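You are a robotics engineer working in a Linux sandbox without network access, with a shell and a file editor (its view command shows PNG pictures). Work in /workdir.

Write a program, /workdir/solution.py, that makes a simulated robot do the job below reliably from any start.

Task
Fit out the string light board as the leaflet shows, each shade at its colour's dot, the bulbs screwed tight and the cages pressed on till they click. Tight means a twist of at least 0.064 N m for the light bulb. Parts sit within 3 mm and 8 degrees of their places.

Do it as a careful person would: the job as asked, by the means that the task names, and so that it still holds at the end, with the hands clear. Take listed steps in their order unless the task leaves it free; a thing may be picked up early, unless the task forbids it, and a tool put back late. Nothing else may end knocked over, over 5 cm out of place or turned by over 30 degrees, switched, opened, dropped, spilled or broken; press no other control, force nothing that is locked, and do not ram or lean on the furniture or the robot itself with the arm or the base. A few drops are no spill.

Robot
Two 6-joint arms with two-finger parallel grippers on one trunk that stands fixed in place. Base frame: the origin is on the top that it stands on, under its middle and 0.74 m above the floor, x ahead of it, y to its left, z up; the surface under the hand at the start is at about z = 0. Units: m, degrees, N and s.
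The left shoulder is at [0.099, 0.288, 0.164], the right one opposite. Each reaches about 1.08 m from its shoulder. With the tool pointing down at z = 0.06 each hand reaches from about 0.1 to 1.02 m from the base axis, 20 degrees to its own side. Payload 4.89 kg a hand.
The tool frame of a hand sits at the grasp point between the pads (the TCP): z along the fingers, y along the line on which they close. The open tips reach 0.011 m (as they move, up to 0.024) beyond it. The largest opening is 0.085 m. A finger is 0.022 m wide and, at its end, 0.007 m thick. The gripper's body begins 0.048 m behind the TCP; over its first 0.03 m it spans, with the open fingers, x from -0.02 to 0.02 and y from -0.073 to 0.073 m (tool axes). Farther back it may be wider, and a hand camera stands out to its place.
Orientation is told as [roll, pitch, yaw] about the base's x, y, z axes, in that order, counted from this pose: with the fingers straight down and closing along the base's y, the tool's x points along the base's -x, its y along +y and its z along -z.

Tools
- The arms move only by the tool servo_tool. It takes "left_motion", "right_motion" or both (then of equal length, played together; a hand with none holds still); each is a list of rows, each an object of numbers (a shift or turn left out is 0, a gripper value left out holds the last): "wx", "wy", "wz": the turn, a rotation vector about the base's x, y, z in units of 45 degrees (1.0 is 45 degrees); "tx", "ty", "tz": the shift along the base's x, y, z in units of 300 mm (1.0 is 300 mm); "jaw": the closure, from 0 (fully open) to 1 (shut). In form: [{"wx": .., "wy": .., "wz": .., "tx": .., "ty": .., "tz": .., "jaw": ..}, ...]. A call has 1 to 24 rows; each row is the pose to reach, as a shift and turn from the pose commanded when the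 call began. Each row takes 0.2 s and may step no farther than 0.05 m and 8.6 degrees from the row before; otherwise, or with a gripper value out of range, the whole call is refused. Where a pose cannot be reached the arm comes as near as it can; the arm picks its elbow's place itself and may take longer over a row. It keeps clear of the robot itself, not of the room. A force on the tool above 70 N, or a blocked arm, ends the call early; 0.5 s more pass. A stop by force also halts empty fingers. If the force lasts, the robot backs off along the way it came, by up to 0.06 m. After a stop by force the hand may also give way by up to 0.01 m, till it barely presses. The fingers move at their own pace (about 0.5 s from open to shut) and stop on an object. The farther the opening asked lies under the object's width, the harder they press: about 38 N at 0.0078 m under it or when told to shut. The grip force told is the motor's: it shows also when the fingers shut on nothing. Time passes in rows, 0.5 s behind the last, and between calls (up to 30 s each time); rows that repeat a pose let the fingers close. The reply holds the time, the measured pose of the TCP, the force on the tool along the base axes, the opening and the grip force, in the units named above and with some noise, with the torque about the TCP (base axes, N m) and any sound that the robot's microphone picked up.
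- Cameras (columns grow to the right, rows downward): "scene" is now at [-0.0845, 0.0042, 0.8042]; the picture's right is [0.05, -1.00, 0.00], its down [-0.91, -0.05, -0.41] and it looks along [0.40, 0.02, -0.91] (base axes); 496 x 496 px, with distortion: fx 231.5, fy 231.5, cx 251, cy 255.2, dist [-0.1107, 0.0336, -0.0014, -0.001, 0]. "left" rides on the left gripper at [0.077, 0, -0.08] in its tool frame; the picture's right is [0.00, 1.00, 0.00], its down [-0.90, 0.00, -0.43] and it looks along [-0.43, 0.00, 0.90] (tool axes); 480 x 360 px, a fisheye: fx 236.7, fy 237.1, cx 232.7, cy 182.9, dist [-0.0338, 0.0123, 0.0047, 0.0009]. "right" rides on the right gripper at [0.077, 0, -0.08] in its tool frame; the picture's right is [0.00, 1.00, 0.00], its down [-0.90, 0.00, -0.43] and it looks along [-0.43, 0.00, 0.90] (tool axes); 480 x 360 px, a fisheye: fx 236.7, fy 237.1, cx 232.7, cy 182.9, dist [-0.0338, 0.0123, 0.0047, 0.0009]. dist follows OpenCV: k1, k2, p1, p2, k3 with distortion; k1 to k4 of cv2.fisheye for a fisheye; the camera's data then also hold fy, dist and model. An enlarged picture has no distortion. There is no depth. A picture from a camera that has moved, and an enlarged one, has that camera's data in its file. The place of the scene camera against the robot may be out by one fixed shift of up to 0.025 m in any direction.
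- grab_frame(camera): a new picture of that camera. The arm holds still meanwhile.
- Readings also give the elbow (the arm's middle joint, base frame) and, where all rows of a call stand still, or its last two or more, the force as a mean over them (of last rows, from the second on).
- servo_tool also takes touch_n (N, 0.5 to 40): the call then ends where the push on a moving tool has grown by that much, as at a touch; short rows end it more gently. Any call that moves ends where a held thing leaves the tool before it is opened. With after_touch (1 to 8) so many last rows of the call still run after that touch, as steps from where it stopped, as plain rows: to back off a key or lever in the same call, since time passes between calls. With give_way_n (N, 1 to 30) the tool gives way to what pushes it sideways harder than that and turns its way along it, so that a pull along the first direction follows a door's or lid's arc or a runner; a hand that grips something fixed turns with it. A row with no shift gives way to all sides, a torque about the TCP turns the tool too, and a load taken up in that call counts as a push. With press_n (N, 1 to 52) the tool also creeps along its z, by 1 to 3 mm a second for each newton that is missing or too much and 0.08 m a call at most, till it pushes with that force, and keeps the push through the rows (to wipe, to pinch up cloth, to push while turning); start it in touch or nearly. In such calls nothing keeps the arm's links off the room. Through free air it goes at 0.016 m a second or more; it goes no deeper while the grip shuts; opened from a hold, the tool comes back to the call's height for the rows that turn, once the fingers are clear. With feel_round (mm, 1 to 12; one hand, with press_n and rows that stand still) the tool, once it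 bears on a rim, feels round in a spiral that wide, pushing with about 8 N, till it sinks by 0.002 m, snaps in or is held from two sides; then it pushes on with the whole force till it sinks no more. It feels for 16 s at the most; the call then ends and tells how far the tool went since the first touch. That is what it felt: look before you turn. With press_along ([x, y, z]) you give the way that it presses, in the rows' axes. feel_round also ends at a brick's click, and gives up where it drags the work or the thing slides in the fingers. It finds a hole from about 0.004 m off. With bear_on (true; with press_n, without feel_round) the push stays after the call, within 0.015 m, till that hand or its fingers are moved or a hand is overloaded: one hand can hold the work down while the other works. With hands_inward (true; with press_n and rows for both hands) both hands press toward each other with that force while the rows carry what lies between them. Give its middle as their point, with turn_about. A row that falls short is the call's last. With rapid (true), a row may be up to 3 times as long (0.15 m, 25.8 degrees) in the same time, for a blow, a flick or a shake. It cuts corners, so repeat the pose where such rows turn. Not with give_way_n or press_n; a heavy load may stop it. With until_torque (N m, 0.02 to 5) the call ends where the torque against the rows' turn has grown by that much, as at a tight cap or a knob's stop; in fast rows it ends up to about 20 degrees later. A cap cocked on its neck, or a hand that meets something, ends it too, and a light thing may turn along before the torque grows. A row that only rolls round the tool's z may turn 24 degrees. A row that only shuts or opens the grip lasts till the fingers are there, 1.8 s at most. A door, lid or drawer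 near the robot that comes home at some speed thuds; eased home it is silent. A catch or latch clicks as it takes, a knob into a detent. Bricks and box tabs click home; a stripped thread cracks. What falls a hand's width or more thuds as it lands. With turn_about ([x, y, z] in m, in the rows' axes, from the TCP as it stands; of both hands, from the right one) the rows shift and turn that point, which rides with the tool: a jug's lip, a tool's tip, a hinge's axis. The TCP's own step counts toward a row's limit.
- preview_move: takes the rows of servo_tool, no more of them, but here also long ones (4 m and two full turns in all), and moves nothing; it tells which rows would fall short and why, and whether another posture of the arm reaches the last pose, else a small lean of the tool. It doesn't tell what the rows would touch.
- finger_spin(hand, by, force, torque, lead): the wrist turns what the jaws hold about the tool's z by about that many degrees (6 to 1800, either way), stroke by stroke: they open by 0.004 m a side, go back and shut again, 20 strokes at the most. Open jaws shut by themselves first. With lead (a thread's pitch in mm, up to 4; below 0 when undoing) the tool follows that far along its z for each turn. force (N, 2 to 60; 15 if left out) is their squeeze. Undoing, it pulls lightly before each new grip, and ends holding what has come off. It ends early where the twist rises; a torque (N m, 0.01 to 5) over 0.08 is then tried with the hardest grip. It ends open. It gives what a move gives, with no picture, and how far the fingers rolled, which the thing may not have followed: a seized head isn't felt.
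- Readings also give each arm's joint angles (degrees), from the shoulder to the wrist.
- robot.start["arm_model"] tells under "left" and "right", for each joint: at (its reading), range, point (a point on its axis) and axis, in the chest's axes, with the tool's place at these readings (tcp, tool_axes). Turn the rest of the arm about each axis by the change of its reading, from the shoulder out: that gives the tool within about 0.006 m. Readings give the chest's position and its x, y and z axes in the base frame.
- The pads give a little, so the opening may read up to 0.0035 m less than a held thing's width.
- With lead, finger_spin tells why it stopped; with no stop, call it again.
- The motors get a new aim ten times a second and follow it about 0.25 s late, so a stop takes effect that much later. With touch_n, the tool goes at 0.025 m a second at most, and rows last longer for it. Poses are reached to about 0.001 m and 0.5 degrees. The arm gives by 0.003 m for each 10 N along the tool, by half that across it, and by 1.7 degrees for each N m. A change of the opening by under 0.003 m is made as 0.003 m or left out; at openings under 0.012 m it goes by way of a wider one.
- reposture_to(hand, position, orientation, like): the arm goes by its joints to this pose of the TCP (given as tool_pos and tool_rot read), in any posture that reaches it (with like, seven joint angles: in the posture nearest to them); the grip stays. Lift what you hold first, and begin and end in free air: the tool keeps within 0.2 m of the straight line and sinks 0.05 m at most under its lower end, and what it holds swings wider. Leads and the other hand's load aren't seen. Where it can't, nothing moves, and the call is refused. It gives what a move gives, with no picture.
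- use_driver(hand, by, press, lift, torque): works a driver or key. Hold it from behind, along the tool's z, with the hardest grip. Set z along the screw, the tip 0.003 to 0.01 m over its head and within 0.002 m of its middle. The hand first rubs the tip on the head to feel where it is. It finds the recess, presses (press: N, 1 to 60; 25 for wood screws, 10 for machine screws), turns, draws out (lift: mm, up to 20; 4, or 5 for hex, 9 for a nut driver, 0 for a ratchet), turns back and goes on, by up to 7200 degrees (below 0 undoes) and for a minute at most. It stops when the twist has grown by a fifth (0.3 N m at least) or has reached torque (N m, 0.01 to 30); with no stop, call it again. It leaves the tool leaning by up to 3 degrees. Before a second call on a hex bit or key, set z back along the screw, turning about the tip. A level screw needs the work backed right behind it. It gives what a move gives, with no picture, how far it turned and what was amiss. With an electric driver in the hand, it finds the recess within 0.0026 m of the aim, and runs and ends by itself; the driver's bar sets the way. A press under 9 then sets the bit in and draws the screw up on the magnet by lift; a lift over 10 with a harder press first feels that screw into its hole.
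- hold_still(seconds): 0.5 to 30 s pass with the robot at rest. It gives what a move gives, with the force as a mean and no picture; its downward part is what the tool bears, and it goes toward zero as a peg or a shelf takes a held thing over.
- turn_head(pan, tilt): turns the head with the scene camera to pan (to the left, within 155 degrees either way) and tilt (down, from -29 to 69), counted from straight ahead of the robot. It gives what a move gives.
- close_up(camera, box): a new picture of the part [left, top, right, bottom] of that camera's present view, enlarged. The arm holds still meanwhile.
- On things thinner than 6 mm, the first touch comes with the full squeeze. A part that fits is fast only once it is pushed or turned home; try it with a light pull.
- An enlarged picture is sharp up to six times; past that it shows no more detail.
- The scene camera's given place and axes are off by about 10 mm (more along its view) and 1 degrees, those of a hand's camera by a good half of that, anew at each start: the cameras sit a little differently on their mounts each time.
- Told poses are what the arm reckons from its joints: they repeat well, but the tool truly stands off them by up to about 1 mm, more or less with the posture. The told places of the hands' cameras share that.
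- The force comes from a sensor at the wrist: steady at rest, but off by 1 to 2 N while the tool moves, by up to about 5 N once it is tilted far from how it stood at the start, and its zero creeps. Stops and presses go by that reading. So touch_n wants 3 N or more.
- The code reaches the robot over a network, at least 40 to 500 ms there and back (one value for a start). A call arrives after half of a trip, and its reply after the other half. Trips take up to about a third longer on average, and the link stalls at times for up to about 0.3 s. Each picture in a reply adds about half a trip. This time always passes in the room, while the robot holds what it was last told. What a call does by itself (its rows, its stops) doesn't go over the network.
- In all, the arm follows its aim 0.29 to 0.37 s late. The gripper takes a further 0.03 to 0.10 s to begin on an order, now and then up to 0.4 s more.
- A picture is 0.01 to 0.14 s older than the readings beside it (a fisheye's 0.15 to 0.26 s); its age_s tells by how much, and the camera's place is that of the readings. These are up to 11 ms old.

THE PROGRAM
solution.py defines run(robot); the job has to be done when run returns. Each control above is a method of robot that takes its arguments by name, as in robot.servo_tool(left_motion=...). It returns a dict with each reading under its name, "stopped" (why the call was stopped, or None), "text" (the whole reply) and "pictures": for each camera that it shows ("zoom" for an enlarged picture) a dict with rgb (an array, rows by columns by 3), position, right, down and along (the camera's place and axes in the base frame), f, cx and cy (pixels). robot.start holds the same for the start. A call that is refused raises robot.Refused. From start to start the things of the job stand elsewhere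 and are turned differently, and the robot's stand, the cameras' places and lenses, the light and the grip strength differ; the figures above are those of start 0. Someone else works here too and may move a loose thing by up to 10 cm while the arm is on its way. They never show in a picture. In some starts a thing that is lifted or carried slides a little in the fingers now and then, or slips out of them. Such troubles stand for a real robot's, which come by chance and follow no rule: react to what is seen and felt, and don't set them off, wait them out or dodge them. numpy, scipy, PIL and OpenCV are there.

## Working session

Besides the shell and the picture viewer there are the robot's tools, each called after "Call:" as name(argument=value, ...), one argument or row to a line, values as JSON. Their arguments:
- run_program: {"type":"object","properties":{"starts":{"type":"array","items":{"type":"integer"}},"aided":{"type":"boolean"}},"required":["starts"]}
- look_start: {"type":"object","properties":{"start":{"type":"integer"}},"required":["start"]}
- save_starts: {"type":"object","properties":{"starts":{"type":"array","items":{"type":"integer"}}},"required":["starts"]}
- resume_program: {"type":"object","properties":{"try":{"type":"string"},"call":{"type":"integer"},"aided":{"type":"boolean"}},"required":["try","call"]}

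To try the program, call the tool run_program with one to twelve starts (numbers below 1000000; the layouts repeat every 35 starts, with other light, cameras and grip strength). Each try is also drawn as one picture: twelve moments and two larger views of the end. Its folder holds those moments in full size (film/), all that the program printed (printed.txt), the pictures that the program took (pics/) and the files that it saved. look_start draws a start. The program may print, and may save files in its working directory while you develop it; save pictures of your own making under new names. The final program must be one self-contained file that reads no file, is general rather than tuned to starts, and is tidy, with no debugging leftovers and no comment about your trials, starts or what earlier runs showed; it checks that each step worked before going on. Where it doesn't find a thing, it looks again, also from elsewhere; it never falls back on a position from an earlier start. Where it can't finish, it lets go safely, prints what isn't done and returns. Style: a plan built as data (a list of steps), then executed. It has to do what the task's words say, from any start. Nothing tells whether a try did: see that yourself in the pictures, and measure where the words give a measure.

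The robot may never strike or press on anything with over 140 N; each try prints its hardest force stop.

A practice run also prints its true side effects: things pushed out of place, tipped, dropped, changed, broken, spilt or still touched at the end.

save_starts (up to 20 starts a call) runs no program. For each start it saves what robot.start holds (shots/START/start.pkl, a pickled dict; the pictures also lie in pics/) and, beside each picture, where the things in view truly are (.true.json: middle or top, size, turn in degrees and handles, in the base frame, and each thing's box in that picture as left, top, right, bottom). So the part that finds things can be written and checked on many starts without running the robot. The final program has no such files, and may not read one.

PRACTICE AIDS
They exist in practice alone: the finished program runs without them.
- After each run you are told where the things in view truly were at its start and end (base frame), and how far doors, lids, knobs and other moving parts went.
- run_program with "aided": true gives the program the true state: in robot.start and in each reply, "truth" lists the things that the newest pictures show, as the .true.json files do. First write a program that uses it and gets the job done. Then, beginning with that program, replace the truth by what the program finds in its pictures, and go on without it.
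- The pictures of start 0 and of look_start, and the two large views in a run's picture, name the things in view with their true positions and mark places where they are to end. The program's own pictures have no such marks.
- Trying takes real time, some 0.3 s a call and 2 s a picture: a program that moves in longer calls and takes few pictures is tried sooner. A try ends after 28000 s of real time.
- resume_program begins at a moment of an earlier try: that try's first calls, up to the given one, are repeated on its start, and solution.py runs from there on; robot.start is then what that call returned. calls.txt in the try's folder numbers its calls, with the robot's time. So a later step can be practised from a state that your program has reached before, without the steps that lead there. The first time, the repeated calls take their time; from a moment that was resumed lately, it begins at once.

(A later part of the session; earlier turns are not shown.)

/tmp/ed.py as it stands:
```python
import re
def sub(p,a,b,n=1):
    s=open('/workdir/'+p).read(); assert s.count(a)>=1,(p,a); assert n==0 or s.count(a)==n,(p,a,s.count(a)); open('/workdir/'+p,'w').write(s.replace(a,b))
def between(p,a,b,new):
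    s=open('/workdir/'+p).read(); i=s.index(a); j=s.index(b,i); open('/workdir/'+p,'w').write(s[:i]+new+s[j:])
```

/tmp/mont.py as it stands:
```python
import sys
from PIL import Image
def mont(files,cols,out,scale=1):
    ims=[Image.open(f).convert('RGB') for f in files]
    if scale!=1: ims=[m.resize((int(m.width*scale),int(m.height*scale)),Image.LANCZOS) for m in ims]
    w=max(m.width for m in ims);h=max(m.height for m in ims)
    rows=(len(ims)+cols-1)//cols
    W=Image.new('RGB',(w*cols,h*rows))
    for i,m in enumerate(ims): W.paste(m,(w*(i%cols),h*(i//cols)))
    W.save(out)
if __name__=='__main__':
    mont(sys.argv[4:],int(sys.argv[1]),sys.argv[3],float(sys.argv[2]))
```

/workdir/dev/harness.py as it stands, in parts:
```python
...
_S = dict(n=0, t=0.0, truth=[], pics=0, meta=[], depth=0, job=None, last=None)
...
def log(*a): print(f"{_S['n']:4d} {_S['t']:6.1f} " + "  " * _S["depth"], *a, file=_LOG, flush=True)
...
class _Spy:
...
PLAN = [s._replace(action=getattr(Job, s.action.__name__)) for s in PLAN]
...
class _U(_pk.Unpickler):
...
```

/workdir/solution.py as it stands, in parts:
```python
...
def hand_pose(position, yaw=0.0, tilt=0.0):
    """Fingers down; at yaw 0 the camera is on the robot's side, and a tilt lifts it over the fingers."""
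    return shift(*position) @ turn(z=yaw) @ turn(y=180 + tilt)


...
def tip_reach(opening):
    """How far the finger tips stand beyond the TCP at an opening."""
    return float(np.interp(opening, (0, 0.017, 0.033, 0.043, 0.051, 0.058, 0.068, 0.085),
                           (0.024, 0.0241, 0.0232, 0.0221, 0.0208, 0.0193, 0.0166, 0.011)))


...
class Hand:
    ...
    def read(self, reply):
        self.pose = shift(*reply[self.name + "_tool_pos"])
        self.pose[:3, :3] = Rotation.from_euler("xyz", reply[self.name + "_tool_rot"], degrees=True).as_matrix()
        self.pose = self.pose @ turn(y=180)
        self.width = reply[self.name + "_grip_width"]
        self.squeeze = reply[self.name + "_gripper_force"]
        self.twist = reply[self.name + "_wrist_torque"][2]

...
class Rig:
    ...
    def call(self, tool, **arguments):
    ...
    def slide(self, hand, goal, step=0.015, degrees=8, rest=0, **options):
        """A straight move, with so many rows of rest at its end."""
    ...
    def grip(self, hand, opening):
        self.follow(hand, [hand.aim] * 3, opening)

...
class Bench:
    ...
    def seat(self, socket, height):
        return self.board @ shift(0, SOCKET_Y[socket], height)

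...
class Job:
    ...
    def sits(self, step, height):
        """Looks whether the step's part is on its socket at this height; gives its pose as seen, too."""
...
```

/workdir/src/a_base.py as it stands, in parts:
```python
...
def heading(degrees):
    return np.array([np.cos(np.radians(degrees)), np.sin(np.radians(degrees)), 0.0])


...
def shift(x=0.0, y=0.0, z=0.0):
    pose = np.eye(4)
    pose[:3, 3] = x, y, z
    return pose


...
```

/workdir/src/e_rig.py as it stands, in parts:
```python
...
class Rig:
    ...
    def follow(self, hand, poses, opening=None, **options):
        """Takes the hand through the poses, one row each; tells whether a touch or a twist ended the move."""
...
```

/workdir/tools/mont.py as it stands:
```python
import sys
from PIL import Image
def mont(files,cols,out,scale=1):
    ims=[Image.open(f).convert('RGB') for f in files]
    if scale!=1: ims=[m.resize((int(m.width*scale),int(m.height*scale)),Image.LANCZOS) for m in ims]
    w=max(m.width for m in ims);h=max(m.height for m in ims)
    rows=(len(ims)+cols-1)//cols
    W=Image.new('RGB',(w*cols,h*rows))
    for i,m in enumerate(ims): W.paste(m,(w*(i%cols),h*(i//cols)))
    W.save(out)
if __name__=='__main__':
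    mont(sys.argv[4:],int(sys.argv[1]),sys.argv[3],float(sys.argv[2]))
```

Call:
run_program(
  starts=[2,4,7],
  aided=true,
)

```text
start 2: the program ran to its end; ended at 395 s after 210 calls; force stops 0; side effects: none; picture: runs/016_start2/film.png
truly, at the start (base frame, m): light board middle [0.37, -0.07, 0.031], turned -90.0 degrees; sealing ring middle [0.103, -0.017, 0.004], turned -71.0 degrees; red shade middle [0.23, -0.425, 0.009], turned 158.0 degrees; sealing ring middle [0.194, -0.031, 0.004], turned -128.0 degrees; yellow shade middle [0.207, 0.159, 0.009], turned 95.0 degrees; sealing ring middle [0.27, -0.033, 0.004], turned 141.0 degrees; green shade middle [0.254, 0.236, 0.009], turned -87.0 degrees; sealing ring middle [0.274, -0.13, 0.004], turned 16.0 degrees; blue shade middle [0.24, -0.275, 0.009], turned -110.0 degrees; sealing ring middle [0.182, -0.118, 0.004], turned -82.0 degrees; pink shade middle [0.128, 0.266, 0.009], turned -111.0 degrees; light bulb middle [0.469, 0.101, 0.019], turned 158.0 degrees; bulb cage middle [0.365, 0.235, 0.038], turned -90.0 degrees; light bulb middle [0.468, -0.029, 0.044], turned -89.0 degrees; bulb cage middle [0.343, 0.301, 0.025], turned 176.0 degrees; light bulb middle [0.469, -0.087, 0.044], turned -89.0 degrees
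truly, at the end (base frame, m): light board middle [0.37, -0.07, 0.031], turned -90.0 degrees; sealing ring middle [0.103, -0.017, 0.004], turned -71.0 degrees; red shade middle [0.23, -0.425, 0.009], turned 158.0 degrees; sealing ring middle [0.37, 0.023, 0.049], turned -136.0 degrees; yellow shade middle [0.207, 0.159, 0.009], turned 95.0 degrees; sealing ring middle [0.37, 0.099, 0.049], turned -43.0 degrees; green shade middle [0.254, 0.236, 0.009], turned -87.0 degrees; sealing ring middle [0.37, -0.057, 0.049], turned 19.0 degrees; blue shade middle [0.24, -0.275, 0.009], turned -110.0 degrees; sealing ring middle [0.371, -0.056, 0.057], turned -78.0 degrees; pink shade middle [0.128, 0.266, 0.009], turned -111.0 degrees; light bulb middle [0.469, 0.101, 0.019], turned 158.0 degrees; bulb cage middle [0.365, 0.235, 0.038], turned -90.0 degrees; light bulb middle [0.468, -0.029, 0.044], turned -89.0 degrees; bulb cage middle [0.343, 0.301, 0.025], turned 176.0 degrees; light bulb middle [0.469, -0.087, 0.044], turned -89.0 degrees
put_on: the ring doesn't sit on its socket
put_on: the ring doesn't sit on its socket
put_on: the fingers didn't find the ring
put_on: the fingers didn't find the ring
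put_on: the fingers didn't find the ring
put_on: the fingers didn't find the ring
put_on: the fingers didn't find the ring
put_on: the fingers didn't find the ring
ABORTED
calls 210 t 395 pics 54 cpu 28

start 4: the program ran to its end; ended at 475 s after 260 calls; force stops 0; side effects: none; picture: runs/016_start4/film.png
truly, at the start (base frame, m): light board middle [0.357, -0.029, 0.031], turned -91.0 degrees; sealing ring middle [0.099, 0.047, 0.004], turned -99.0 degrees; red shade middle [0.188, -0.369, 0.009], turned 14.0 degrees; sealing ring middle [0.17, 0.075, 0.004], turned -164.0 degrees; yellow shade middle [0.207, 0.198, 0.009], turned -153.0 degrees; sealing ring middle [0.272, 0.089, 0.004], turned -106.0 degrees; green shade middle [0.207, 0.325, 0.009], turned 169.0 degrees; sealing ring middle [0.259, 0.007, 0.004], turned 170.0 degrees; blue shade middle [0.228, -0.234, 0.009], turned 171.0 degrees; sealing ring middle [0.258, -0.054, 0.004], turned -167.0 degrees; pink shade middle [0.385, 0.401, 0.009], turned -35.0 degrees; light bulb middle [0.475, 0.152, 0.044], turned -88.0 degrees; bulb cage middle [0.325, 0.279, 0.025], turned 132.0 degrees; light bulb middle [0.477, 0.094, 0.044], turned -88.0 degrees; bulb cage middle [0.548, 0.361, 0.025], turned 133.0 degrees; light bulb middle [0.479, 0.036, 0.044], turned -88.0 degrees
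truly, at the end (base frame, m): light board middle [0.357, -0.03, 0.031], turned -91.0 degrees; sealing ring middle [0.099, 0.047, 0.004], turned -99.0 degrees; red shade middle [0.188, -0.369, 0.009], turned 14.0 degrees; sealing ring middle [0.344, 0.144, 0.051], turned -144.0 degrees; yellow shade middle [0.207, 0.198, 0.009], turned -153.0 degrees; sealing ring middle [0.36, 0.139, 0.049], turned 46.0 degrees; green shade middle [0.207, 0.325, 0.009], turned 169.0 degrees; sealing ring middle [0.383, 0.134, 0.037], turned 61.0 degrees; blue shade middle [0.228, -0.234, 0.009], turned 171.0 degrees; sealing ring middle [0.358, 0.06, 0.058], turned -159.0 degrees; pink shade middle [0.385, 0.401, 0.009], turned -35.0 degrees; light bulb middle [0.475, 0.152, 0.044], turned -88.0 degrees; bulb cage middle [0.325, 0.279, 0.025], turned 132.0 degrees; light bulb middle [0.477, 0.094, 0.044], turned -88.0 degrees; bulb cage middle [0.548, 0.361, 0.025], turned 133.0 degrees; light bulb middle [0.479, 0.036, 0.044], turned -88.0 degrees
put_on: the ring doesn't sit on its socket
put_on: the ring doesn't sit on its socket
put_on: stopped in row 3 (left hand): the held thing left the tool; the commanded pose is now the measured one
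put_on: the ring doesn't sit on its socket
put_on: the fingers didn't find the ring
put_on: the fingers didn't find the ring
put_on: the fingers didn't find the ring
put_on: the fingers didn't find the ring
ABORTED
calls 260 t 475 pics 78 cpu 72

start 7: the program ran to its end; ended at 653 s after 320 calls; force stops 0; side effects: none; picture: runs/016_start7/film.png
truly, at the start (base frame, m): light board middle [0.358, -0.074, 0.031], turned -91.0 degrees; sealing ring middle [0.14, -0.027, 0.004], turned -90.0 degrees; red shade middle [0.268, -0.42, 0.009], turned -141.0 degrees; sealing ring middle [0.208, -0.003, 0.004], turned -93.0 degrees; yellow shade middle [0.23, 0.146, 0.009], turned 175.0 degrees; sealing ring middle [0.262, -0.112, 0.004], turned -143.0 degrees; green shade middle [0.136, 0.27, 0.009], turned -78.0 degrees; sealing ring middle [0.181, -0.094, 0.004], turned 169.0 degrees; blue shade middle [0.247, -0.291, 0.009], turned 172.0 degrees; sealing ring middle [0.231, -0.202, 0.004], turned -32.0 degrees; pink shade middle [0.201, 0.362, 0.009], turned -77.0 degrees; light bulb middle [0.449, 0.057, 0.044], turned -81.0 degrees; bulb cage middle [0.293, 0.26, 0.025], turned -40.0 degrees; light bulb middle [0.458, -0.001, 0.044], turned -81.0 degrees; bulb cage middle [0.419, 0.246, 0.025], turned 94.0 degrees; light bulb middle [0.466, -0.058, 0.044], turned -81.0 degrees
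truly, at the end (base frame, m): light board middle [0.358, -0.073, 0.031], turned -91.0 degrees; sealing ring middle [0.137, 0.05, 0.004], turned -89.0 degrees; red shade middle [0.268, -0.42, 0.009], turned -141.0 degrees; sealing ring middle [0.355, 0.121, 0.037], turned 11.0 degrees; sealing ring middle [0.36, 0.018, 0.049], turned -88.0 degrees; green shade middle [0.136, 0.27, 0.009], turned -78.0 degrees; sealing ring middle [0.181, -0.094, 0.004], turned 169.0 degrees; blue shade middle [0.247, -0.291, 0.009], turned 172.0 degrees; sealing ring middle [0.359, 0.092, 0.058], turned 19.0 degrees; pink shade middle [0.201, 0.362, 0.009], turned -77.0 degrees; light bulb middle [0.449, 0.057, 0.044], turned -81.0 degrees; bulb cage middle [0.293, 0.26, 0.025], turned -40.0 degrees; light bulb middle [0.458, -0.001, 0.044], turned -81.0 degrees; bulb cage middle [0.419, 0.246, 0.025], turned 94.0 degrees; light bulb middle [0.466, -0.058, 0.044], turned -81.0 degrees; bulb cage middle [0.474, 0.137, 0.025], turned 4.0 degrees
put_on: the ring doesn't sit on its socket
put_on: stopped in row 3 (left hand): the held thing left the tool; the commanded pose is now the measured one
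put_on: stopped in row 2 (right hand): the held thing left the tool; the commanded pose is now the measured one
put_on: stopped in row 3 (right hand): the held thing left the tool; the commanded pose is now the measured one
put_on: the part is not in the fingers as it was taken
put_on: the part is not in the fingers as it was taken
put_on: the part is not in the fingers as it was taken
put_on: the part is not in the fingers as it was taken
ABORTED
calls 320 t 653 pics 102 cpu 128
```

```bash
cd /workdir; for s in 2 4 7; do echo "--- $s"; awk '/=== step 0/{f=1} f' runs/016_start$s/log.txt | grep -E "===|fit ring|SETBACK|home_in|grasp|->|ease_ring|close_on" -A0 | grep -v "^--" | cut -c1-150 | head -48; done
```

```text
--- 2
  63  119.7  === step 0
  65  137.4        fit ring sup1.00 at(269.2,-34.4,3.8) tilt1.3 moved(-0.8,0.6,-0.2) err(-0.8,-1.4,-0.2) tilt0 yaw141.0
  66  139.2      close_on 
  73  156.2        fit ring sup0.95 at(370.3,99.1,72.4) tilt0.2 moved(-0.0,-0.1,-0.8) err(1.3,0.1,-0.6) tilt0 yaw-51.0
  73  156.2      grasp (0.3,-0.1,22.8) (0.002,0.000,-1.000)
  73  156.2      home_in (371.0,99.7,88.8)
  75  159.5    ease_ring 
  81  168.1      fit ring sup0.82 at(370.9,99.4,49.1) tilt2.4 moved(0.2,-0.2,0.1) err(-0.1,-0.6,0.1) tilt0 yaw-43.0
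  81  168.1    -> True
  81  168.1  === step 1
  83  171.8        fit ring sup1.00 at(194.3,-31.2,4.1) tilt1.3 moved(1.3,0.8,0.1) err(0.3,-0.2,0.1) tilt0 yaw-128.0
  84  173.6      close_on 
  90  186.1        fit ring sup0.93 at(371.2,21.2,73.7) tilt0.3 moved(-0.0,-0.0,0.6) err(0.2,0.2,0.7) tilt0 yaw-140.0
  90  186.1      grasp (0.6,-0.0,20.7) (-0.004,0.000,-1.000)
  90  186.1      home_in (371.3,21.7,86.7)
  95  193.5    ease_ring 
 101  202.1      fit ring sup0.82 at(370.0,23.0,49.2) tilt1.3 moved(-0.4,1.2,0.2) err(-0.0,0.0,0.2) tilt0 yaw-136.0
 101  202.1    -> True
 101  202.1  === step 2
 103  205.4        fit ring sup1.00 at(274.9,-130.2,4.1) tilt1.3 moved(0.9,1.8,0.1) err(0.9,-0.2,0.1) tilt0 yaw16.0
 104  207.2      close_on 
 110  219.2        fit ring sup0.71 at(370.1,-56.7,73.3) tilt0.2 moved(-0.0,0.0,0.1) err(1.1,0.3,0.3) tilt0 yaw23.0
 110  219.2      grasp (0.2,0.0,22.0) (0.000,-0.000,-1.000)
 110  219.2      home_in (370.9,-56.5,88.1)
 115  226.9    ease_ring 
 121  235.5      fit ring sup0.91 at(370.8,-54.8,57.8) tilt22.8 moved(0.3,1.5,8.8) err(0.8,-0.8,-0.2) tilt25 yaw19.0
 121  235.5    -> False
 121  235.5    SETBACK the ring doesn't sit on its socket
 124  240.1      fit ring sup0.93 at(371.2,-54.8,57.9) tilt22.9 moved(0.3,1.5,8.9) err(1.2,-0.8,-0.1) tilt25 yaw19.0
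 124  240.1    -> False
 126  243.5        fit ring sup1.00 at(182.1,-118.1,4.3) tilt1.4 moved(0.1,0.9,0.3) err(0.1,-0.1,0.3) tilt0 yaw-82.0
 127  245.2      close_on 
 133  257.9        fit ring sup0.72 at(370.9,-56.5,74.6) tilt0.3 moved(-0.0,-0.0,1.3) err(-0.1,-0.5,1.6) tilt0 yaw-79.0
 133  257.9      grasp (0.4,-0.0,20.1) (0.005,0.000,-1.000)
 133  257.9      home_in (371.3,-56.3,86.2)
 134  259.8    ease_ring 
 140  268.1      fit ring sup0.76 at(370.4,-56.7,57.7) tilt1.1 moved(-0.2,-0.2,8.6) err(0.4,-0.7,0.7) tilt0 yaw-80.0
 140  268.1    -> False
 140  268.1    SETBACK the ring doesn't sit on its socket
 143  272.8      fit ring sup0.79 at(370.7,-56.3,57.3) tilt1.6 moved(-0.0,-0.2,8.2) err(0.7,-0.3,0.3) tilt0 yaw-80.0
 143  272.8    -> False
 145  275.3        fit ring sup0.70 at(370.8,-56.5,57.3) tilt1.3 moved(0.2,-0.2,-0.0) err(0.8,-0.5,0.3) tilt0 yaw-80.0
 146  277.0      close_on 
 150  285.4        SETBACK the fingers didn't find the ring
 153  289.2      fit ring sup0.79 at(370.8,-56.5,56.9) tilt2.1 moved(0.2,-0.2,7.8) err(0.8,-0.5,-0.1) tilt0 yaw-80.0
 153  289.2    -> False
 155  291.9        fit ring sup0.71 at(370.7,-56.4,57.1) tilt1.3 moved(-0.2,0.1,0.2) err(0.7,-0.4,0.1) tilt0 yaw-80.0
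 156  293.7      close_on 
--- 4
  63  106.5  === step 0
  65  123.2        fit ring sup0.99 at(270.9,88.4,4.2) tilt1.5 moved(-0.1,-0.6,0.2) err(-1.1,-0.6,0.2) tilt0 yaw-106.0
  66  124.5      close_on 
  73  141.2        fit ring sup0.64 at(359.8,140.6,71.4) tilt0.1 moved(0.0,0.0,-1.7) err(1.8,-0.4,-1.6) tilt0 yaw67.0
  73  141.2      grasp (-0.6,0.0,23.1) (0.009,0.000,-1.000)
  73  141.2      home_in (358.9,141.0,89.1)
  76  145.0    ease_ring 
  82  152.5      fit ring sup0.68 at(358.4,140.2,54.9) tilt26.3 moved(-0.8,-0.9,5.9) err(2.4,0.2,-3.1) tilt35 yaw65.0
  82  152.5    -> False
  82  152.5    SETBACK the ring doesn't sit on its socket
  85  156.6      fit ring sup0.65 at(358.8,139.9,55.2) tilt26.1 moved(-0.8,-1.0,6.2) err(2.8,-0.1,-2.8) tilt35 yaw65.0
  85  156.6    -> False
  87  159.9        fit ring sup1.00 at(170.0,75.1,4.2) tilt1.3 moved(1.0,0.1,0.2) err(0.0,0.1,0.2) tilt0 yaw-164.0
  88  161.2      close_on 
  94  172.2        fit ring sup0.77 at(360.4,140.5,73.8) tilt0.6 moved(-0.0,-0.1,-0.2) err(1.4,-0.5,-0.2) tilt2 yaw-158.0
  94  172.2      grasp (-0.3,-0.1,22.5) (-0.001,0.000,-1.000)
  94  172.2      home_in (359.1,141.2,88.5)
  99  178.5    ease_ring 
 105  186.3      fit ring sup0.42 at(359.0,139.1,57.4) tilt17.4 moved(-0.1,0.1,8.3) err(2.0,-0.9,-0.6) tilt33 yaw59.0
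 105  186.3    -> False
 105  186.3    SETBACK the ring doesn't sit on its socket
 108  190.4      fit ring sup0.44 at(358.7,139.1,53.4) tilt24.0 moved(-0.4,0.1,4.3) err(1.7,-0.9,-4.6) tilt33 yaw59.0
 108  190.4    -> False
 110  194.6        fit ring sup1.00 at(258.4,7.1,3.9) tilt1.3 moved(-0.6,1.1,-0.1) err(-0.6,0.1,-0.1) tilt0 yaw170.0
 111  196.0      close_on 
 115  204.3      SETBACK stopped in row 3 (left hand): the held thing left the tool; the commanded pose is now the measured one
 118  209.6      fit ring sup0.47 at(359.2,139.4,51.7) tilt23.6 moved(0.0,0.2,2.6) err(2.2,-0.6,-6.3) tilt33 yaw59.0
 118  209.6    -> False
 172  339.9        fit ring sup1.00 at(253.1,5.3,4.3) tilt1.5 moved(-1.9,0.3,0.3) err(-0.9,0.3,0.3) tilt0 yaw168.0
 173  341.2      close_on 
 179  353.5        fit ring sup0.59 at(360.9,137.7,72.9) tilt0.2 moved(0.0,-0.0,-0.6) err(-0.1,-0.3,-1.1) tilt8 yaw68.0
 179  353.5      grasp (0.8,-0.0,21.5) (-0.003,-0.000,-1.000)
 179  353.5      home_in (359.6,138.8,87.6)
 184  360.6    ease_ring 
 190  368.8      fit ring sup0.51 at(359.3,138.0,50.6) tilt1.7 moved(0.2,-0.3,1.5) err(-0.7,-1.0,1.6) tilt0 yaw46.0
 190  368.8    -> True
 190  368.8  === step 1
 192  371.8        fit ring sup1.00 at(257.9,-54.5,3.9) tilt1.3 moved(-0.1,0.5,-0.1) err(-0.1,-0.5,-0.1) tilt0 yaw-167.0
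 193  373.2      close_on 
 199  384.3        fit ring sup0.85 at(357.7,61.3,72.6) tilt0.2 moved(-0.0,-0.0,-0.1) err(0.7,0.3,-0.4) tilt0 yaw-161.0
 199  384.3      grasp (-0.7,-0.0,21.6) (0.002,0.000,-1.000)
 199  384.3      home_in (357.4,61.0,87.7)
 204  390.5    ease_ring 
 210  397.9      fit ring sup0.87 at(358.6,59.5,58.0) tilt24.4 moved(0.3,-1.6,8.9) err(0.6,0.5,0.0) tilt26 yaw-162.0
 210  397.9    -> False
 210  397.9    SETBACK the ring doesn't sit on its socket
 213  401.9      fit ring sup0.90 at(358.5,59.1,58.1) tilt24.2 moved(0.2,-1.6,9.0) err(0.5,0.1,0.1) tilt26 yaw-162.0
 213  401.9    -> False
--- 7
  63  106.3  === step 0
  65  123.5        fit ring sup1.00 at(207.4,-3.1,3.9) tilt1.6 moved(0.4,0.9,-0.1) err(-0.6,-0.1,-0.1) tilt0 yaw-93.0
  66  124.9      close_on 
  73  140.7        fit ring sup0.77 at(359.7,96.2,71.1) tilt0.5 moved(-0.0,0.1,-2.2) err(1.7,0.2,-1.9) tilt0 yaw69.0
  73  140.7      grasp (-0.2,0.1,23.7) (-0.001,-0.000,-1.000)
  73  140.7      home_in (359.6,96.4,89.7)
  78  147.2    ease_ring 
  84  154.6      fit ring sup0.72 at(359.8,97.7,54.1) tilt26.6 moved(0.2,1.4,5.2) err(1.8,-0.3,-3.9) tilt33 yaw66.0
  84  154.6    -> False
  84  154.6    SETBACK the ring doesn't sit on its socket
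  87  158.7      fit ring sup0.75 at(359.6,97.8,55.3) tilt26.6 moved(-0.2,1.2,6.3) err(1.6,-0.2,-2.7) tilt33 yaw66.0
  87  158.7    -> False
  89  161.7        fit ring sup0.72 at(359.6,98.8,56.8) tilt28.1 moved(0.0,1.1,1.6) err(1.6,0.8,-1.2) tilt33 yaw66.0
  90  163.1      close_on 
  94  170.8      SETBACK stopped in row 3 (left hand): the held thing left the tool; the commanded pose is now the measured one
  97  174.8      fit ring sup0.25 at(360.4,98.2,55.1) tilt20.2 moved(-0.1,0.3,6.1) err(2.4,-6.8,-1.9) tilt43 yaw57.0
  97  174.8    -> False
 153  311.0        fit ring sup1.00 at(230.4,-203.7,4.1) tilt1.6 moved(0.4,0.3,0.1) err(-0.6,-1.7,0.1) tilt0 yaw-32.0
 154  312.3      close_on 
 160  324.2        fit ring sup0.54 at(361.0,96.7,70.7) tilt0.0 moved(-0.0,-0.0,-3.3) err(1.0,-0.3,-1.3) tilt6 yaw21.0
 160  324.2      grasp (-0.3,-0.0,24.3) (0.003,0.000,-1.000)
 160  324.2      home_in (359.7,96.0,90.3)
 162  327.3        SETBACK stopped in row 2 (right hand): the held thing left the tool; the commanded pose is now the measured one
 165  330.7      fit ring sup0.28 at(360.2,95.9,56.5) tilt24.0 moved(-0.1,-0.0,7.5) err(1.2,4.9,-3.5) tilt47 yaw19.0
 165  330.7    -> False
 219  463.3        fit ring sup1.00 at(261.0,-113.5,3.8) tilt1.5 moved(0.0,-0.5,-0.2) err(-1.0,-1.5,-0.2) tilt0 yaw-143.0
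 220  464.7      close_on 
 226  480.3      SETBACK stopped in row 3 (right hand): the held thing left the tool; the commanded pose is now the measured one
 233  492.4      fit ring sup0.32 at(360.3,96.1,58.2) tilt20.3 moved(0.0,0.0,9.3) err(1.3,4.1,0.2) tilt38 yaw17.0
 233  492.4    -> False
 235  495.5        fit ring sup1.00 at(228.5,18.8,4.4) tilt1.1 moved(-2.9,-1.2,-1.5) err(-0.5,-1.2,0.4) tilt0 yaw-23.0
 236  496.8      close_on 
 242  508.3        fit ring sup0.40 at(360.2,94.9,73.4) tilt0.4 moved(-0.0,-0.1,-0.4) err(0.2,-0.1,-0.6) tilt2 yaw-23.0
 246  517.1        SETBACK the part is not in the fingers as it was taken
 249  521.1      fit ring sup0.31 at(360.1,96.1,57.4) tilt24.1 moved(0.0,-0.1,8.4) err(1.1,4.1,-0.6) tilt38 yaw18.0
 249  521.1    -> False
 251  524.2        fit ring sup1.00 at(229.2,19.7,4.1) tilt1.4 moved(-0.5,-0.8,-0.2) err(0.2,-1.3,0.1) tilt0 yaw-23.0
 252  525.6      close_on 
 258  536.9        fit ring sup0.43 at(360.4,96.6,72.5) tilt0.2 moved(0.0,-0.0,-0.7) err(0.4,-0.4,-0.5) tilt0 yaw-24.0
 262  545.8        SETBACK the part is not in the fingers as it was taken
 265  549.8      fit ring sup0.33 at(360.1,95.9,57.4) tilt24.1 moved(0.0,-0.0,8.4) err(1.1,3.9,-0.6) tilt38 yaw18.0
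 265  549.8    -> False
 267  552.8        fit ring sup1.00 at(229.5,19.0,4.2) tilt1.1 moved(-0.4,-1.3,-1.4) err(-0.5,-1.0,0.2) tilt0 yaw-22.0
 268  554.2      close_on 
 274  565.1        fit ring sup0.46 at(359.8,95.6,74.1) tilt0.3 moved(-0.0,-0.0,0.1) err(-0.2,-0.4,0.1) tilt0 yaw-24.0
 278  573.9        SETBACK the part is not in the fingers as it was taken
 281  578.0      fit ring sup0.32 at(360.4,96.0,58.2) tilt19.3 moved(0.1,-0.0,9.2) err(1.4,4.0,0.2) tilt38 yaw19.0
 281  578.0    -> False
```

```bash
cd /workdir && ls runs/016_start4/ov | sed -n 1,30p | tr '\n' ' '; python3 tools/mont.py 4 0.8 /tmp/m.png runs/016_start4/ov/0073* runs/016_start4/ov/0082* runs/016_start4/ov/0199* runs/016_start4/ov/0210* runs/016_start2/ov/0110* runs/016_start2/ov/0121* runs/016_start7/ov/0073* runs/016_start7/ov/0084*; sed -n '/ 199  384.3 *home_in/,/ 210 /p' runs/016_start4/log.txt | cut -c1-140; sed -n '/ 110  219.2 *home_in/,/ 121 /p' runs/016_start2/log.txt | cut -c1-140
```

```text
0065_ring.jpg 0073_ring.jpg 0082_ring.jpg 0085_ring.jpg 0087_ring.jpg 0094_ring.jpg 0105_ring.jpg 0108_ring.jpg 0110_ring.jpg 0118_ring.jpg 0172_ring.jpg 0179_ring.jpg 0190_ring.jpg 0192_ring.jpg 0199_ring.jpg 0210_ring.jpg 0213_ring.jpg 0215_ring.jpg 0223_ring.jpg 0225_ring.jpg 0233_ring.jpg 0235_ring.jpg 0243_ring.jpg 0245_ring.jpg 0253_ring.jpg 0255_ring.jpg  199  384.3      home_in (357.4,61.0,87.7)
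 200  385.8        . L 2r (356.9,60.8,88.1) (-0,0,-1) w22.8 g2.9 F(0.1,-0.4,1.1) Tz0.000   
 201  387.0        . L 2r (358.0,60.9,87.8) (0,0,-1) w22.8 g3.3 F(0.2,-0.4,0.9) Tz0.020   
 202  388.2        . L 2r (357.1,61.0,87.1) (0,0,-0) w22.8 g2.7 F(0.1,0.0,0.2) Tz0.000   
 203  389.4        . L 2r (357.2,60.8,88.2) (-0,0,-1) w22.8 g3.4 F(-0.2,0.4,0.4) Tz-0.020   
 204  390.5        . L 2r (358.1,60.7,87.9) (0,0,-1) w22.8 g3.0 F(0.1,-0.3,0.1) Tz-0.010   
 204  390.5    ease_ring 
 205  392.1      . L 3r (358.1,60.7,87.9) (0,0,-1) w34.5 g0.1 F(0.2,-0.1,0.0) Tz-0.020   
 206  393.7      . L 4r (357.4,60.8,77.3) (0,0,-1) w34.5 g0.1 F(-0.3,0.3,0.2) Tz0.000 {'touch_n': 4}  
 206  393.7    let_go 
 207  395.3      . L 3r (357.4,60.8,77.2) (0,0,-0) w48.3 g0.0 F(-0.4,-0.1,0.5) Tz0.010   
 208  396.5      . L 2r (357.1,60.9,107.2) (0,0,-0) w48.3 g0.1 F(-0.1,0.8,0.1) Tz-0.020   
 208  396.5    sits ring 1
 208  396.5      inspect 
 209  397.9        . L 3r (357.2,60.8,102.9) (0,0,-0) w48.3 g0.0 F(1.0,0.2,0.1) Tz0.020   
 210  397.9        fit board sup1.00 moved(0.2,0.1) -0.01deg
 110  219.2      home_in (370.9,-56.5,88.1)
 111  221.2        . L 2r (371.5,-56.9,88.1) (0,-0,-0) w23.1 g2.8 F(0.2,0.0,0.1) Tz0.020   
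 112  222.7        . L 2r (370.4,-55.7,88.1) (0,0,-0) w23.1 g2.2 F(-0.2,-0.1,0.4) Tz0.010   
 113  224.1        . L 2r (371.2,-57.0,88.1) (0,-0,0) w23.1 g2.5 F(0.0,-0.3,0.0) Tz0.010   
 114  225.5        . L 2r (371.3,-56.9,88.0) (0,0,-0) w23.1 g2.4 F(-0.1,-0.3,-0.2) Tz0.000   
 115  226.9        . L 2r (370.4,-55.9,88.3) (0,-0,0) w23.1 g2.8 F(0.0,-0.3,-0.1) Tz0.000   
 115  226.9    ease_ring 
 116  228.7      . L 3r (370.4,-55.9,88.3) (0,-0,0) w34.1 g0.0 F(-0.2,-0.2,0.0) Tz0.000   
 117  230.4      . L 4r (370.5,-56.4,79.0) (0,-0,-0) w34.1 g0.4 F(0.2,0.0,1.3) Tz0.010 {'touch_n': 4}  
 117  230.4    let_go 
 118  232.3      . L 3r (370.6,-56.2,78.5) (0,-0,-0) w48.0 g0.1 F(0.0,-0.1,0.1) Tz0.030   
 119  233.7      . L 2r (370.8,-56.4,108.3) (0,0,-0) w48.0 g0.1 F(-0.1,-0.2,-0.3) Tz0.000   
 119  233.7    sits ring 2
 119  233.7      inspect 
 120  235.5        . L 3r (370.6,-56.3,103.1) (0,0,-0) w48.0 g0.0 F(0.1,-0.1,0.2) Tz0.000   
 121  235.5        fit board sup1.00 moved(-0.2,0.2) -0.01deg
```

View /tmp/m.png

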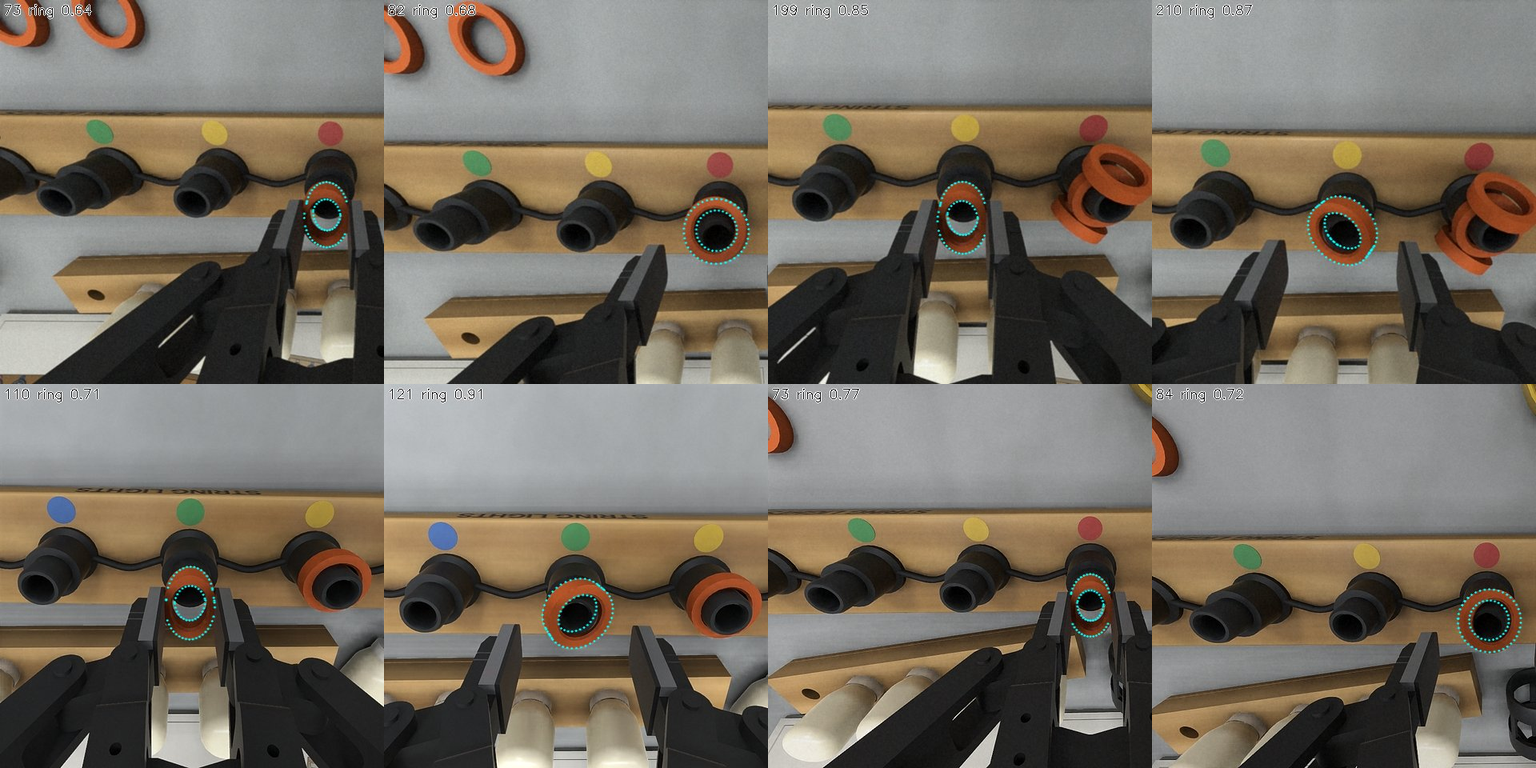

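```bash
cd /workdir && cat > exp.sh <<'EOF'
#!/bin/bash
# exp.sh FILE RUN:STEP ...   embeds the job states of those runs; the one whose camera fits the start is used
cd /workdir
cat src/*.py dev/harness.py > solution.py
f=$1; shift
python3 - "$@" <<'P'
import sys,pickle,base64
S=[]
for a in sys.argv[1:]:
    r,k=a.split(':'); S.append(base64.b64encode(pickle.load(open(f'/workdir/runs/{r}/meta.pkl','rb'))['states'][int(k)][1]))
open('/workdir/solution.py','a').write(f"EXP_STATES = {S!r}\n")
P
cat dev/exp_run.py $f >> solution.py
python3 -c "
import os; os.chdir('/tmp'); exec(compile(open('/workdir/solution.py').read(),'s','exec'))"
EOF
chmod +x exp.sh
cat > dev/exp_run.py <<'EOF'
def run(robot):
    spy = _S["spy"] = _Spy(robot)
    f = spy.grab_frame(camera="left")["pictures"]["left"]["f"]
    job = min((_U(_io.BytesIO(_b64.b64decode(s))).load() for s in EXP_STATES), key=lambda j: abs(j.rig.hands[0].camera.lens["f"] - f))
    _S["job"] = job; job.rig.call("hold_still", seconds=0.5)
    for h in job.rig.hands: h.aim, h.opening = h.pose, min(h.width, 0.085)
    job.hand = min(job.rig.hands, key=lambda h: h.pose[2, 3])
    try: experiment(job, job.rig, job.bench, job.hand)
    except Exception: log(_tb.format_exc()); raise
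    finally: _pk.dump(dict(meta=_S["meta"], states={}), open("meta.pkl", "wb"))
EOF
cat > dev/x_press.py <<'EOF'
def experiment(job, rig, bench, hand):
    socket = min(range(5), key=lambda k: np.linalg.norm(bench.seat(k, 0)[:2, 3] - hand.pose[:2, 3]))
    step = PLAN[socket]; hand.load = None
    for k in range(3):
        ok, pose = job.sits(step, 0.049)
        print("sits", ok, [(t["centre"], t.get("tilt")) for t in _S["truth"] if "ring" in t["name"] and t["centre"][2] > 0.02 and abs(t["centre"][1] - hand.pose[1, 3]) < 0.03])
        if ok: break
        lean = pose[:3, 2] * np.sign(pose[2, 2])
        yaw = (np.degrees(np.arctan2(lean[1], lean[0])) + 180) % 180 - 90
        at = lambda z: bench.seat(socket, z) @ hand_pose((0, 0, tip_reach(0.026)), yaw)
        rig.slide(hand, at(0.078)); rig.grip(hand, 0.026); rig.slide(hand, at(0.072), rest=1)
        for z in np.arange(0.070, 0.0515, -0.002):
            rig.slide(hand, at(z), rest=1)
            f = rig.call("hold_still", seconds=0.5)[hand.name + "_wrist_force"]
            print(f"  yaw {yaw:.0f} z {z*1e3:.0f} tip {(hand.pose[2,3]-tip_reach(0.026))*1e3:.1f} F {f}")
            if f[2] > 12: break
        rig.slide(hand, at(0.078)); rig.grip(hand, 0.048)
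EOF
./exp.sh dev/x_press.py 016_start4:0 016_start2:2 016_start7:0; sed -n 80,83p runs/016_start4/calls.txt | cut -c1-150
```

```text
80 151.1 s servo_tool
81 152.5 s servo_tool
82 152.7 s close_up
83 155.0 s servo_tool
```

Call:
resume_program(
  try="016_start4",
  call=81,
  aided=true,
)

```text
start 4: the program crashed; ended at 197 s after 36 calls; force stops 0; side effects: none; picture: runs/017_start4/film.png
truly, at the start (base frame, m): light board middle [0.357, -0.029, 0.031], turned -91.0 degrees; sealing ring middle [0.099, 0.047, 0.004], turned -99.0 degrees; red shade middle [0.188, -0.369, 0.009], turned 14.0 degrees; sealing ring middle [0.17, 0.075, 0.004], turned -164.0 degrees; yellow shade middle [0.207, 0.198, 0.009], turned -153.0 degrees; sealing ring middle [0.272, 0.089, 0.004], turned -106.0 degrees; green shade middle [0.207, 0.325, 0.009], turned 169.0 degrees; sealing ring middle [0.259, 0.007, 0.004], turned 170.0 degrees; blue shade middle [0.228, -0.234, 0.009], turned 171.0 degrees; sealing ring middle [0.258, -0.054, 0.004], turned -167.0 degrees; pink shade middle [0.385, 0.401, 0.009], turned -35.0 degrees; light bulb middle [0.475, 0.152, 0.044], turned -88.0 degrees; bulb cage middle [0.325, 0.279, 0.025], turned 132.0 degrees; light bulb middle [0.477, 0.094, 0.044], turned -88.0 degrees; bulb cage middle [0.548, 0.361, 0.025], turned 133.0 degrees; light bulb middle [0.479, 0.036, 0.044], turned -88.0 degrees
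truly, at the end (base frame, m): light board middle [0.356, -0.03, 0.031], turned -90.0 degrees; sealing ring middle [0.099, 0.047, 0.004], turned -99.0 degrees; red shade middle [0.188, -0.369, 0.009], turned 14.0 degrees; sealing ring middle [0.17, 0.075, 0.004], turned -164.0 degrees; yellow shade middle [0.207, 0.198, 0.009], turned -153.0 degrees; sealing ring middle [0.355, 0.14, 0.058], turned 64.0 degrees; green shade middle [0.207, 0.325, 0.009], turned 169.0 degrees; sealing ring middle [0.259, 0.007, 0.004], turned 170.0 degrees; blue shade middle [0.228, -0.234, 0.009], turned 171.0 degrees; sealing ring middle [0.258, -0.054, 0.004], turned -167.0 degrees; pink shade middle [0.385, 0.401, 0.009], turned -35.0 degrees; light bulb middle [0.475, 0.152, 0.044], turned -88.0 degrees; bulb cage middle [0.325, 0.279, 0.025], turned 132.0 degrees; light bulb middle [0.477, 0.094, 0.044], turned -88.0 degrees; bulb cage middle [0.548, 0.361, 0.025], turned 133.0 degrees; light bulb middle [0.479, 0.036, 0.044], turned -88.0 degrees
sits False [([0.356, 0.14, 0.058], 35)]
  yaw 44 z 70 tip 69.0 F [0.3, -0.3, -0.1]
  yaw 44 z 68 tip 68.2 F [0.2, -0.4, 0.3]
  yaw 44 z 66 tip 66.3 F [0.1, -0.2, 0.3]
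  yaw 44 z 64 tip 65.8 F [-0.1, 1.1, 4.1]
  yaw 44 z 62 tip 65.1 F [3.3, 1.4, 12.1]
sits False [([0.356, 0.14, 0.058], 34)]
  yaw 10 z 70 tip 70.3 F [-0.3, 0.5, 0.4]
  yaw 10 z 68 tip 68.3 F [0.9, 0.2, 0.5]
  yaw 10 z 66 tip 66.5 F [0.6, 0.9, 1.3]
  yaw 10 z 64 tip 65.1 F [0.4, 2.2, 4.8]
  yaw 10 z 62 tip 63.9 F [2.3, 5.5, 9.9]
  yaw 10 z 60 tip 63.2 F [2.3, 6.0, 19.9]
Traceback (most recent call last):
  File "solution.py", line 1785, in run
    try: experiment(job, job.rig, job.bench, job.hand)
         ~~~~~~~~~~^^^^^^^^^^^^^^^^^^^^^^^^^^^^^^^^^^^
  File "solution.py", line 1804, in experiment
    rig.slide(hand, at(0.078)); rig.grip(hand, 0.048)
    ~~~~~~~~~^^^^^^^^^^^^^^^^^
  File "solution.py", line 930, in slide
    touched = self.follow(hand, poses + [goal] * rest, **options)
  File "solution.py", line 922, in follow
    raise Setback(stopped or f"the {hand.name} arm fell short")
<run_path>.Setback: stopped in row 1 (left hand): the held thing left the tool; the commanded pose is now the measured one
```

Call:
resume_program(
  try="016_start2",
  call=120,
  aided=true,
)

```text
start 2: the program crashed; ended at 242 s after 6 calls; force stops 0; side effects: none; picture: runs/018_start2/film.png
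truly, at the start (base frame, m): light board middle [0.37, -0.07, 0.031], turned -90.0 degrees; sealing ring middle [0.103, -0.017, 0.004], turned -71.0 degrees; red shade middle [0.23, -0.425, 0.009], turned 158.0 degrees; sealing ring middle [0.194, -0.031, 0.004], turned -128.0 degrees; yellow shade middle [0.207, 0.159, 0.009], turned 95.0 degrees; sealing ring middle [0.27, -0.033, 0.004], turned 141.0 degrees; green shade middle [0.254, 0.236, 0.009], turned -87.0 degrees; sealing ring middle [0.274, -0.13, 0.004], turned 16.0 degrees; blue shade middle [0.24, -0.275, 0.009], turned -110.0 degrees; sealing ring middle [0.182, -0.118, 0.004], turned -82.0 degrees; pink shade middle [0.128, 0.266, 0.009], turned -111.0 degrees; light bulb middle [0.469, 0.101, 0.019], turned 158.0 degrees; bulb cage middle [0.365, 0.235, 0.038], turned -90.0 degrees; light bulb middle [0.468, -0.029, 0.044], turned -89.0 degrees; bulb cage middle [0.343, 0.301, 0.025], turned 176.0 degrees; light bulb middle [0.469, -0.087, 0.044], turned -89.0 degrees
truly, at the end (base frame, m): light board middle [0.37, -0.07, 0.031], turned -90.0 degrees; sealing ring middle [0.103, -0.017, 0.004], turned -71.0 degrees; red shade middle [0.23, -0.425, 0.009], turned 158.0 degrees; sealing ring middle [0.37, 0.023, 0.049], turned -136.0 degrees; yellow shade middle [0.207, 0.159, 0.009], turned 95.0 degrees; sealing ring middle [0.37, 0.1, 0.049], turned -43.0 degrees; green shade middle [0.254, 0.236, 0.009], turned -87.0 degrees; sealing ring middle [0.37, -0.054, 0.058], turned 19.0 degrees; blue shade middle [0.24, -0.275, 0.009], turned -110.0 degrees; sealing ring middle [0.182, -0.118, 0.004], turned -82.0 degrees; pink shade middle [0.128, 0.266, 0.009], turned -111.0 degrees; light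 bulb middle [0.469, 0.101, 0.019], turned 158.0 degrees; bulb cage middle [0.365, 0.235, 0.038], turned -90.0 degrees; light bulb middle [0.468, -0.029, 0.044], turned -89.0 degrees; bulb cage middle [0.343, 0.301, 0.025], turned 176.0 degrees; light bulb middle [0.469, -0.087, 0.044], turned -89.0 degrees
Traceback (most recent call last):
  File "solution.py", line 1785, in run
    try: experiment(job, job.rig, job.bench, job.hand)
         ~~~~~~~~~~^^^^^^^^^^^^^^^^^^^^^^^^^^^^^^^^^^^
  File "solution.py", line 1792, in experiment
    ok, pose = job.sits(step, 0.049)
               ~~~~~~~~^^^^^^^^^^^^^
  File "solution.py", line 1687, in g
    try: r = f(self, *a, **k)
             ~^^^^^^^^^^^^^^^
  File "solution.py", line 1356, in sits
    view, seat = self.inspect(step, height), self.bench.seat(step.socket, height)
                 ~~~~~~~~~~~~^^^^^^^^^^^^^^
  File "solution.py", line 1687, in g
    try: r = f(self, *a, **k)
             ~^^^^^^^^^^^^^^^
  File "solution.py", line 1352, in inspect
    return self.sight_socket(hand, step.socket, carry(bench.seat(step.socket, height), shape.balls[:, :3] * 1.5))
           ~~~~~~~~~~~~~~~~~^^^^^^^^^^^^^^^^^^^^^^^^^^^^^^^^^^^^^^^^^^^^^^^^^^^^^^^^^^^^^^^^^^^^^^^^^^^^^^^^^^^^^
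  File "solution.py", line 1326, in sight_socket
    raise Setback("the board is not where it was seen")
<run_path>.Setback: the board is not where it was seen
```

```bash
cd /workdir && cat runs/018_start2/log.txt | cut -c1-150 | head; grep -E "fit" runs/017_start4/log.txt | cut -c1-150; ls runs/017_start4/film runs/017_start4/pics runs/018_start2/pics; python3 -c "
import pickle
for s in (2,4,7): print(pickle.load(open(f'/workdir/shots/{s}/start.pkl','rb'))['pictures']['left']['f'])"; cat runs/018_start2/pics/*left*.json | head -c 600
```

```text
   2  237.3  . still l:Tz0.010 Fz0.2 r:Tz-0.030 Fz-0.1 
   2  237.3  sits ring 3
   2  237.3    inspect 
   3  239.0      . L 3r (355.7,-93.7,102.9) (-0,-0,-1) w48.0 g0.1 F(0.2,0.2,-0.4) Tz0.000   
   4  239.0      fit board sup0.00 moved(0.0,0.0) -0.00deg
   5  241.8      . L 6r (356.5,-15.4,259.8) (-0,0,-1) w48.0 g0.0 F(0.1,-0.4,-0.5) Tz-0.020   
   6  241.8      fit board sup0.78 moved(0.5,1.0) -0.41deg
   6  241.8      SETBACK the board is not where it was seen
   6  241.8  Traceback (most recent call last):
  File "solution.py", line 1785, in run
   3  154.0      fit board sup0.99 moved(-0.0,0.2) 0.01deg
   3  154.0    fit ring sup0.63 at(359.0,140.1,55.7) tilt4.2 moved(-0.3,-0.8,6.7) err(3.0,0.1,-2.3) tilt35 yaw65.0
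  20  176.4      fit board sup0.99 moved(-0.5,0.4) 0.10deg
  20  176.4    fit ring sup0.68 at(358.3,141.0,56.3) tilt18.4 moved(-0.2,-0.3,7.3) err(2.3,1.0,-1.7) tilt34 yaw63.0
runs/017_start4/film:
00_0s.png
01_12s.png
02_31s.png
03_45s.png
04_60s.png
05_73s.png
06_96s.png
07_123s.png
08_138s.png
09_156s.png
10_187s.png
11_197s.png

runs/017_start4/pics:
102_left.json
102_left.png
104_zoom.json
104_zoom.png
124_zoom.json
124_zoom.png

runs/018_start2/pics:
149_left.json
149_left.png
152_zoom.json
152_zoom.png
154_left.json
154_left.png
236.7
236.7
236.7
{"position": [0.2937, -0.0561, 0.1834], "right": [0.0044, 1.0, -0.0009], "down": [0.9039, -0.0036, 0.4279], "along": [0.4278, -0.0026, -0.9039], "f": 236.7, "cx": 232.7, "cy": 182.9, "fy": 237.1, "dist": [-0.0338, 0.0123, 0.0047, 0.0009], "model": "fisheye", "age_s": 0.234}{"position": [0.2793, -0.0142, 0.3398], "right": [0.0122, 0.9999, -0.004], "down": [0.9031, -0.0094, 0.4294], "along": [0.4294, -0.0089, -0.9031], "f": 236.7, "cx": 232.7, "cy": 182.9, "fy": 237.1, "dist": [-0.0338, 0.0123, 0.0047, 0.0009], "model": "fisheye", "age_s": 0.234}
```

```bash
cd /workdir && python3 - <<'EOF'
exec(open('/tmp/ed.py').read())
between('dev/exp_run.py','    f = spy','    _S["job"] = job','''    spy.grab_frame(camera="left"); B = [t for t in _S["truth"] if "board" in t["name"]]
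    job = min((_U(_io.BytesIO(_b64.b64decode(s))).load() for s in EXP_STATES), key=lambda j: np.linalg.norm(j.bench.board[:2, 3] - (0, 0.014) - B[0]["centre"][:2]) if B else 0)
''')
EOF
cat > dev/x_press.py <<'EOF'
def experiment(job, rig, bench, hand):
    socket = min(range(5), key=lambda k: np.linalg.norm(bench.seat(k, 0)[:2, 3] - hand.pose[:2, 3]))
    step = PLAN[socket]; hand.load = None
    W = 0.012
    for k in range(3):
        ok, pose = job.sits(step, 0.049)
        print("sits", ok, [(t["centre"], t.get("tilt")) for t in _S["truth"] if "ring" in t["name"] and t["centre"][2] > 0.02 and abs(t["centre"][1] - hand.pose[1, 3]) < 0.03])
        if ok: break
        rig.grip(hand, W)
        seat = bench.seat(socket, 0)
        def at(z, r=0.0, a=0.0): return shift(*(r * heading(a))) @ seat @ hand_pose((0, 0, z + tip_reach(W)))
        rig.slide(hand, at(0.074))
        N = 24
        poses = [at(0.072 - 0.008 * min(k / 36, 1), 0.005 * min((k + 1) / 3, 1), 30 * k) for k in range(48)]
        for i in range(0, 48, 6):
            try: rig.follow(hand, poses[i:i + 6])
            except Setback as e: print(e)
        rig.slide(hand, at(0.078))
EOF
./exp.sh dev/x_press.py 016_start4:0 016_start2:2 016_start7:0
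```

```text
(no output)
```

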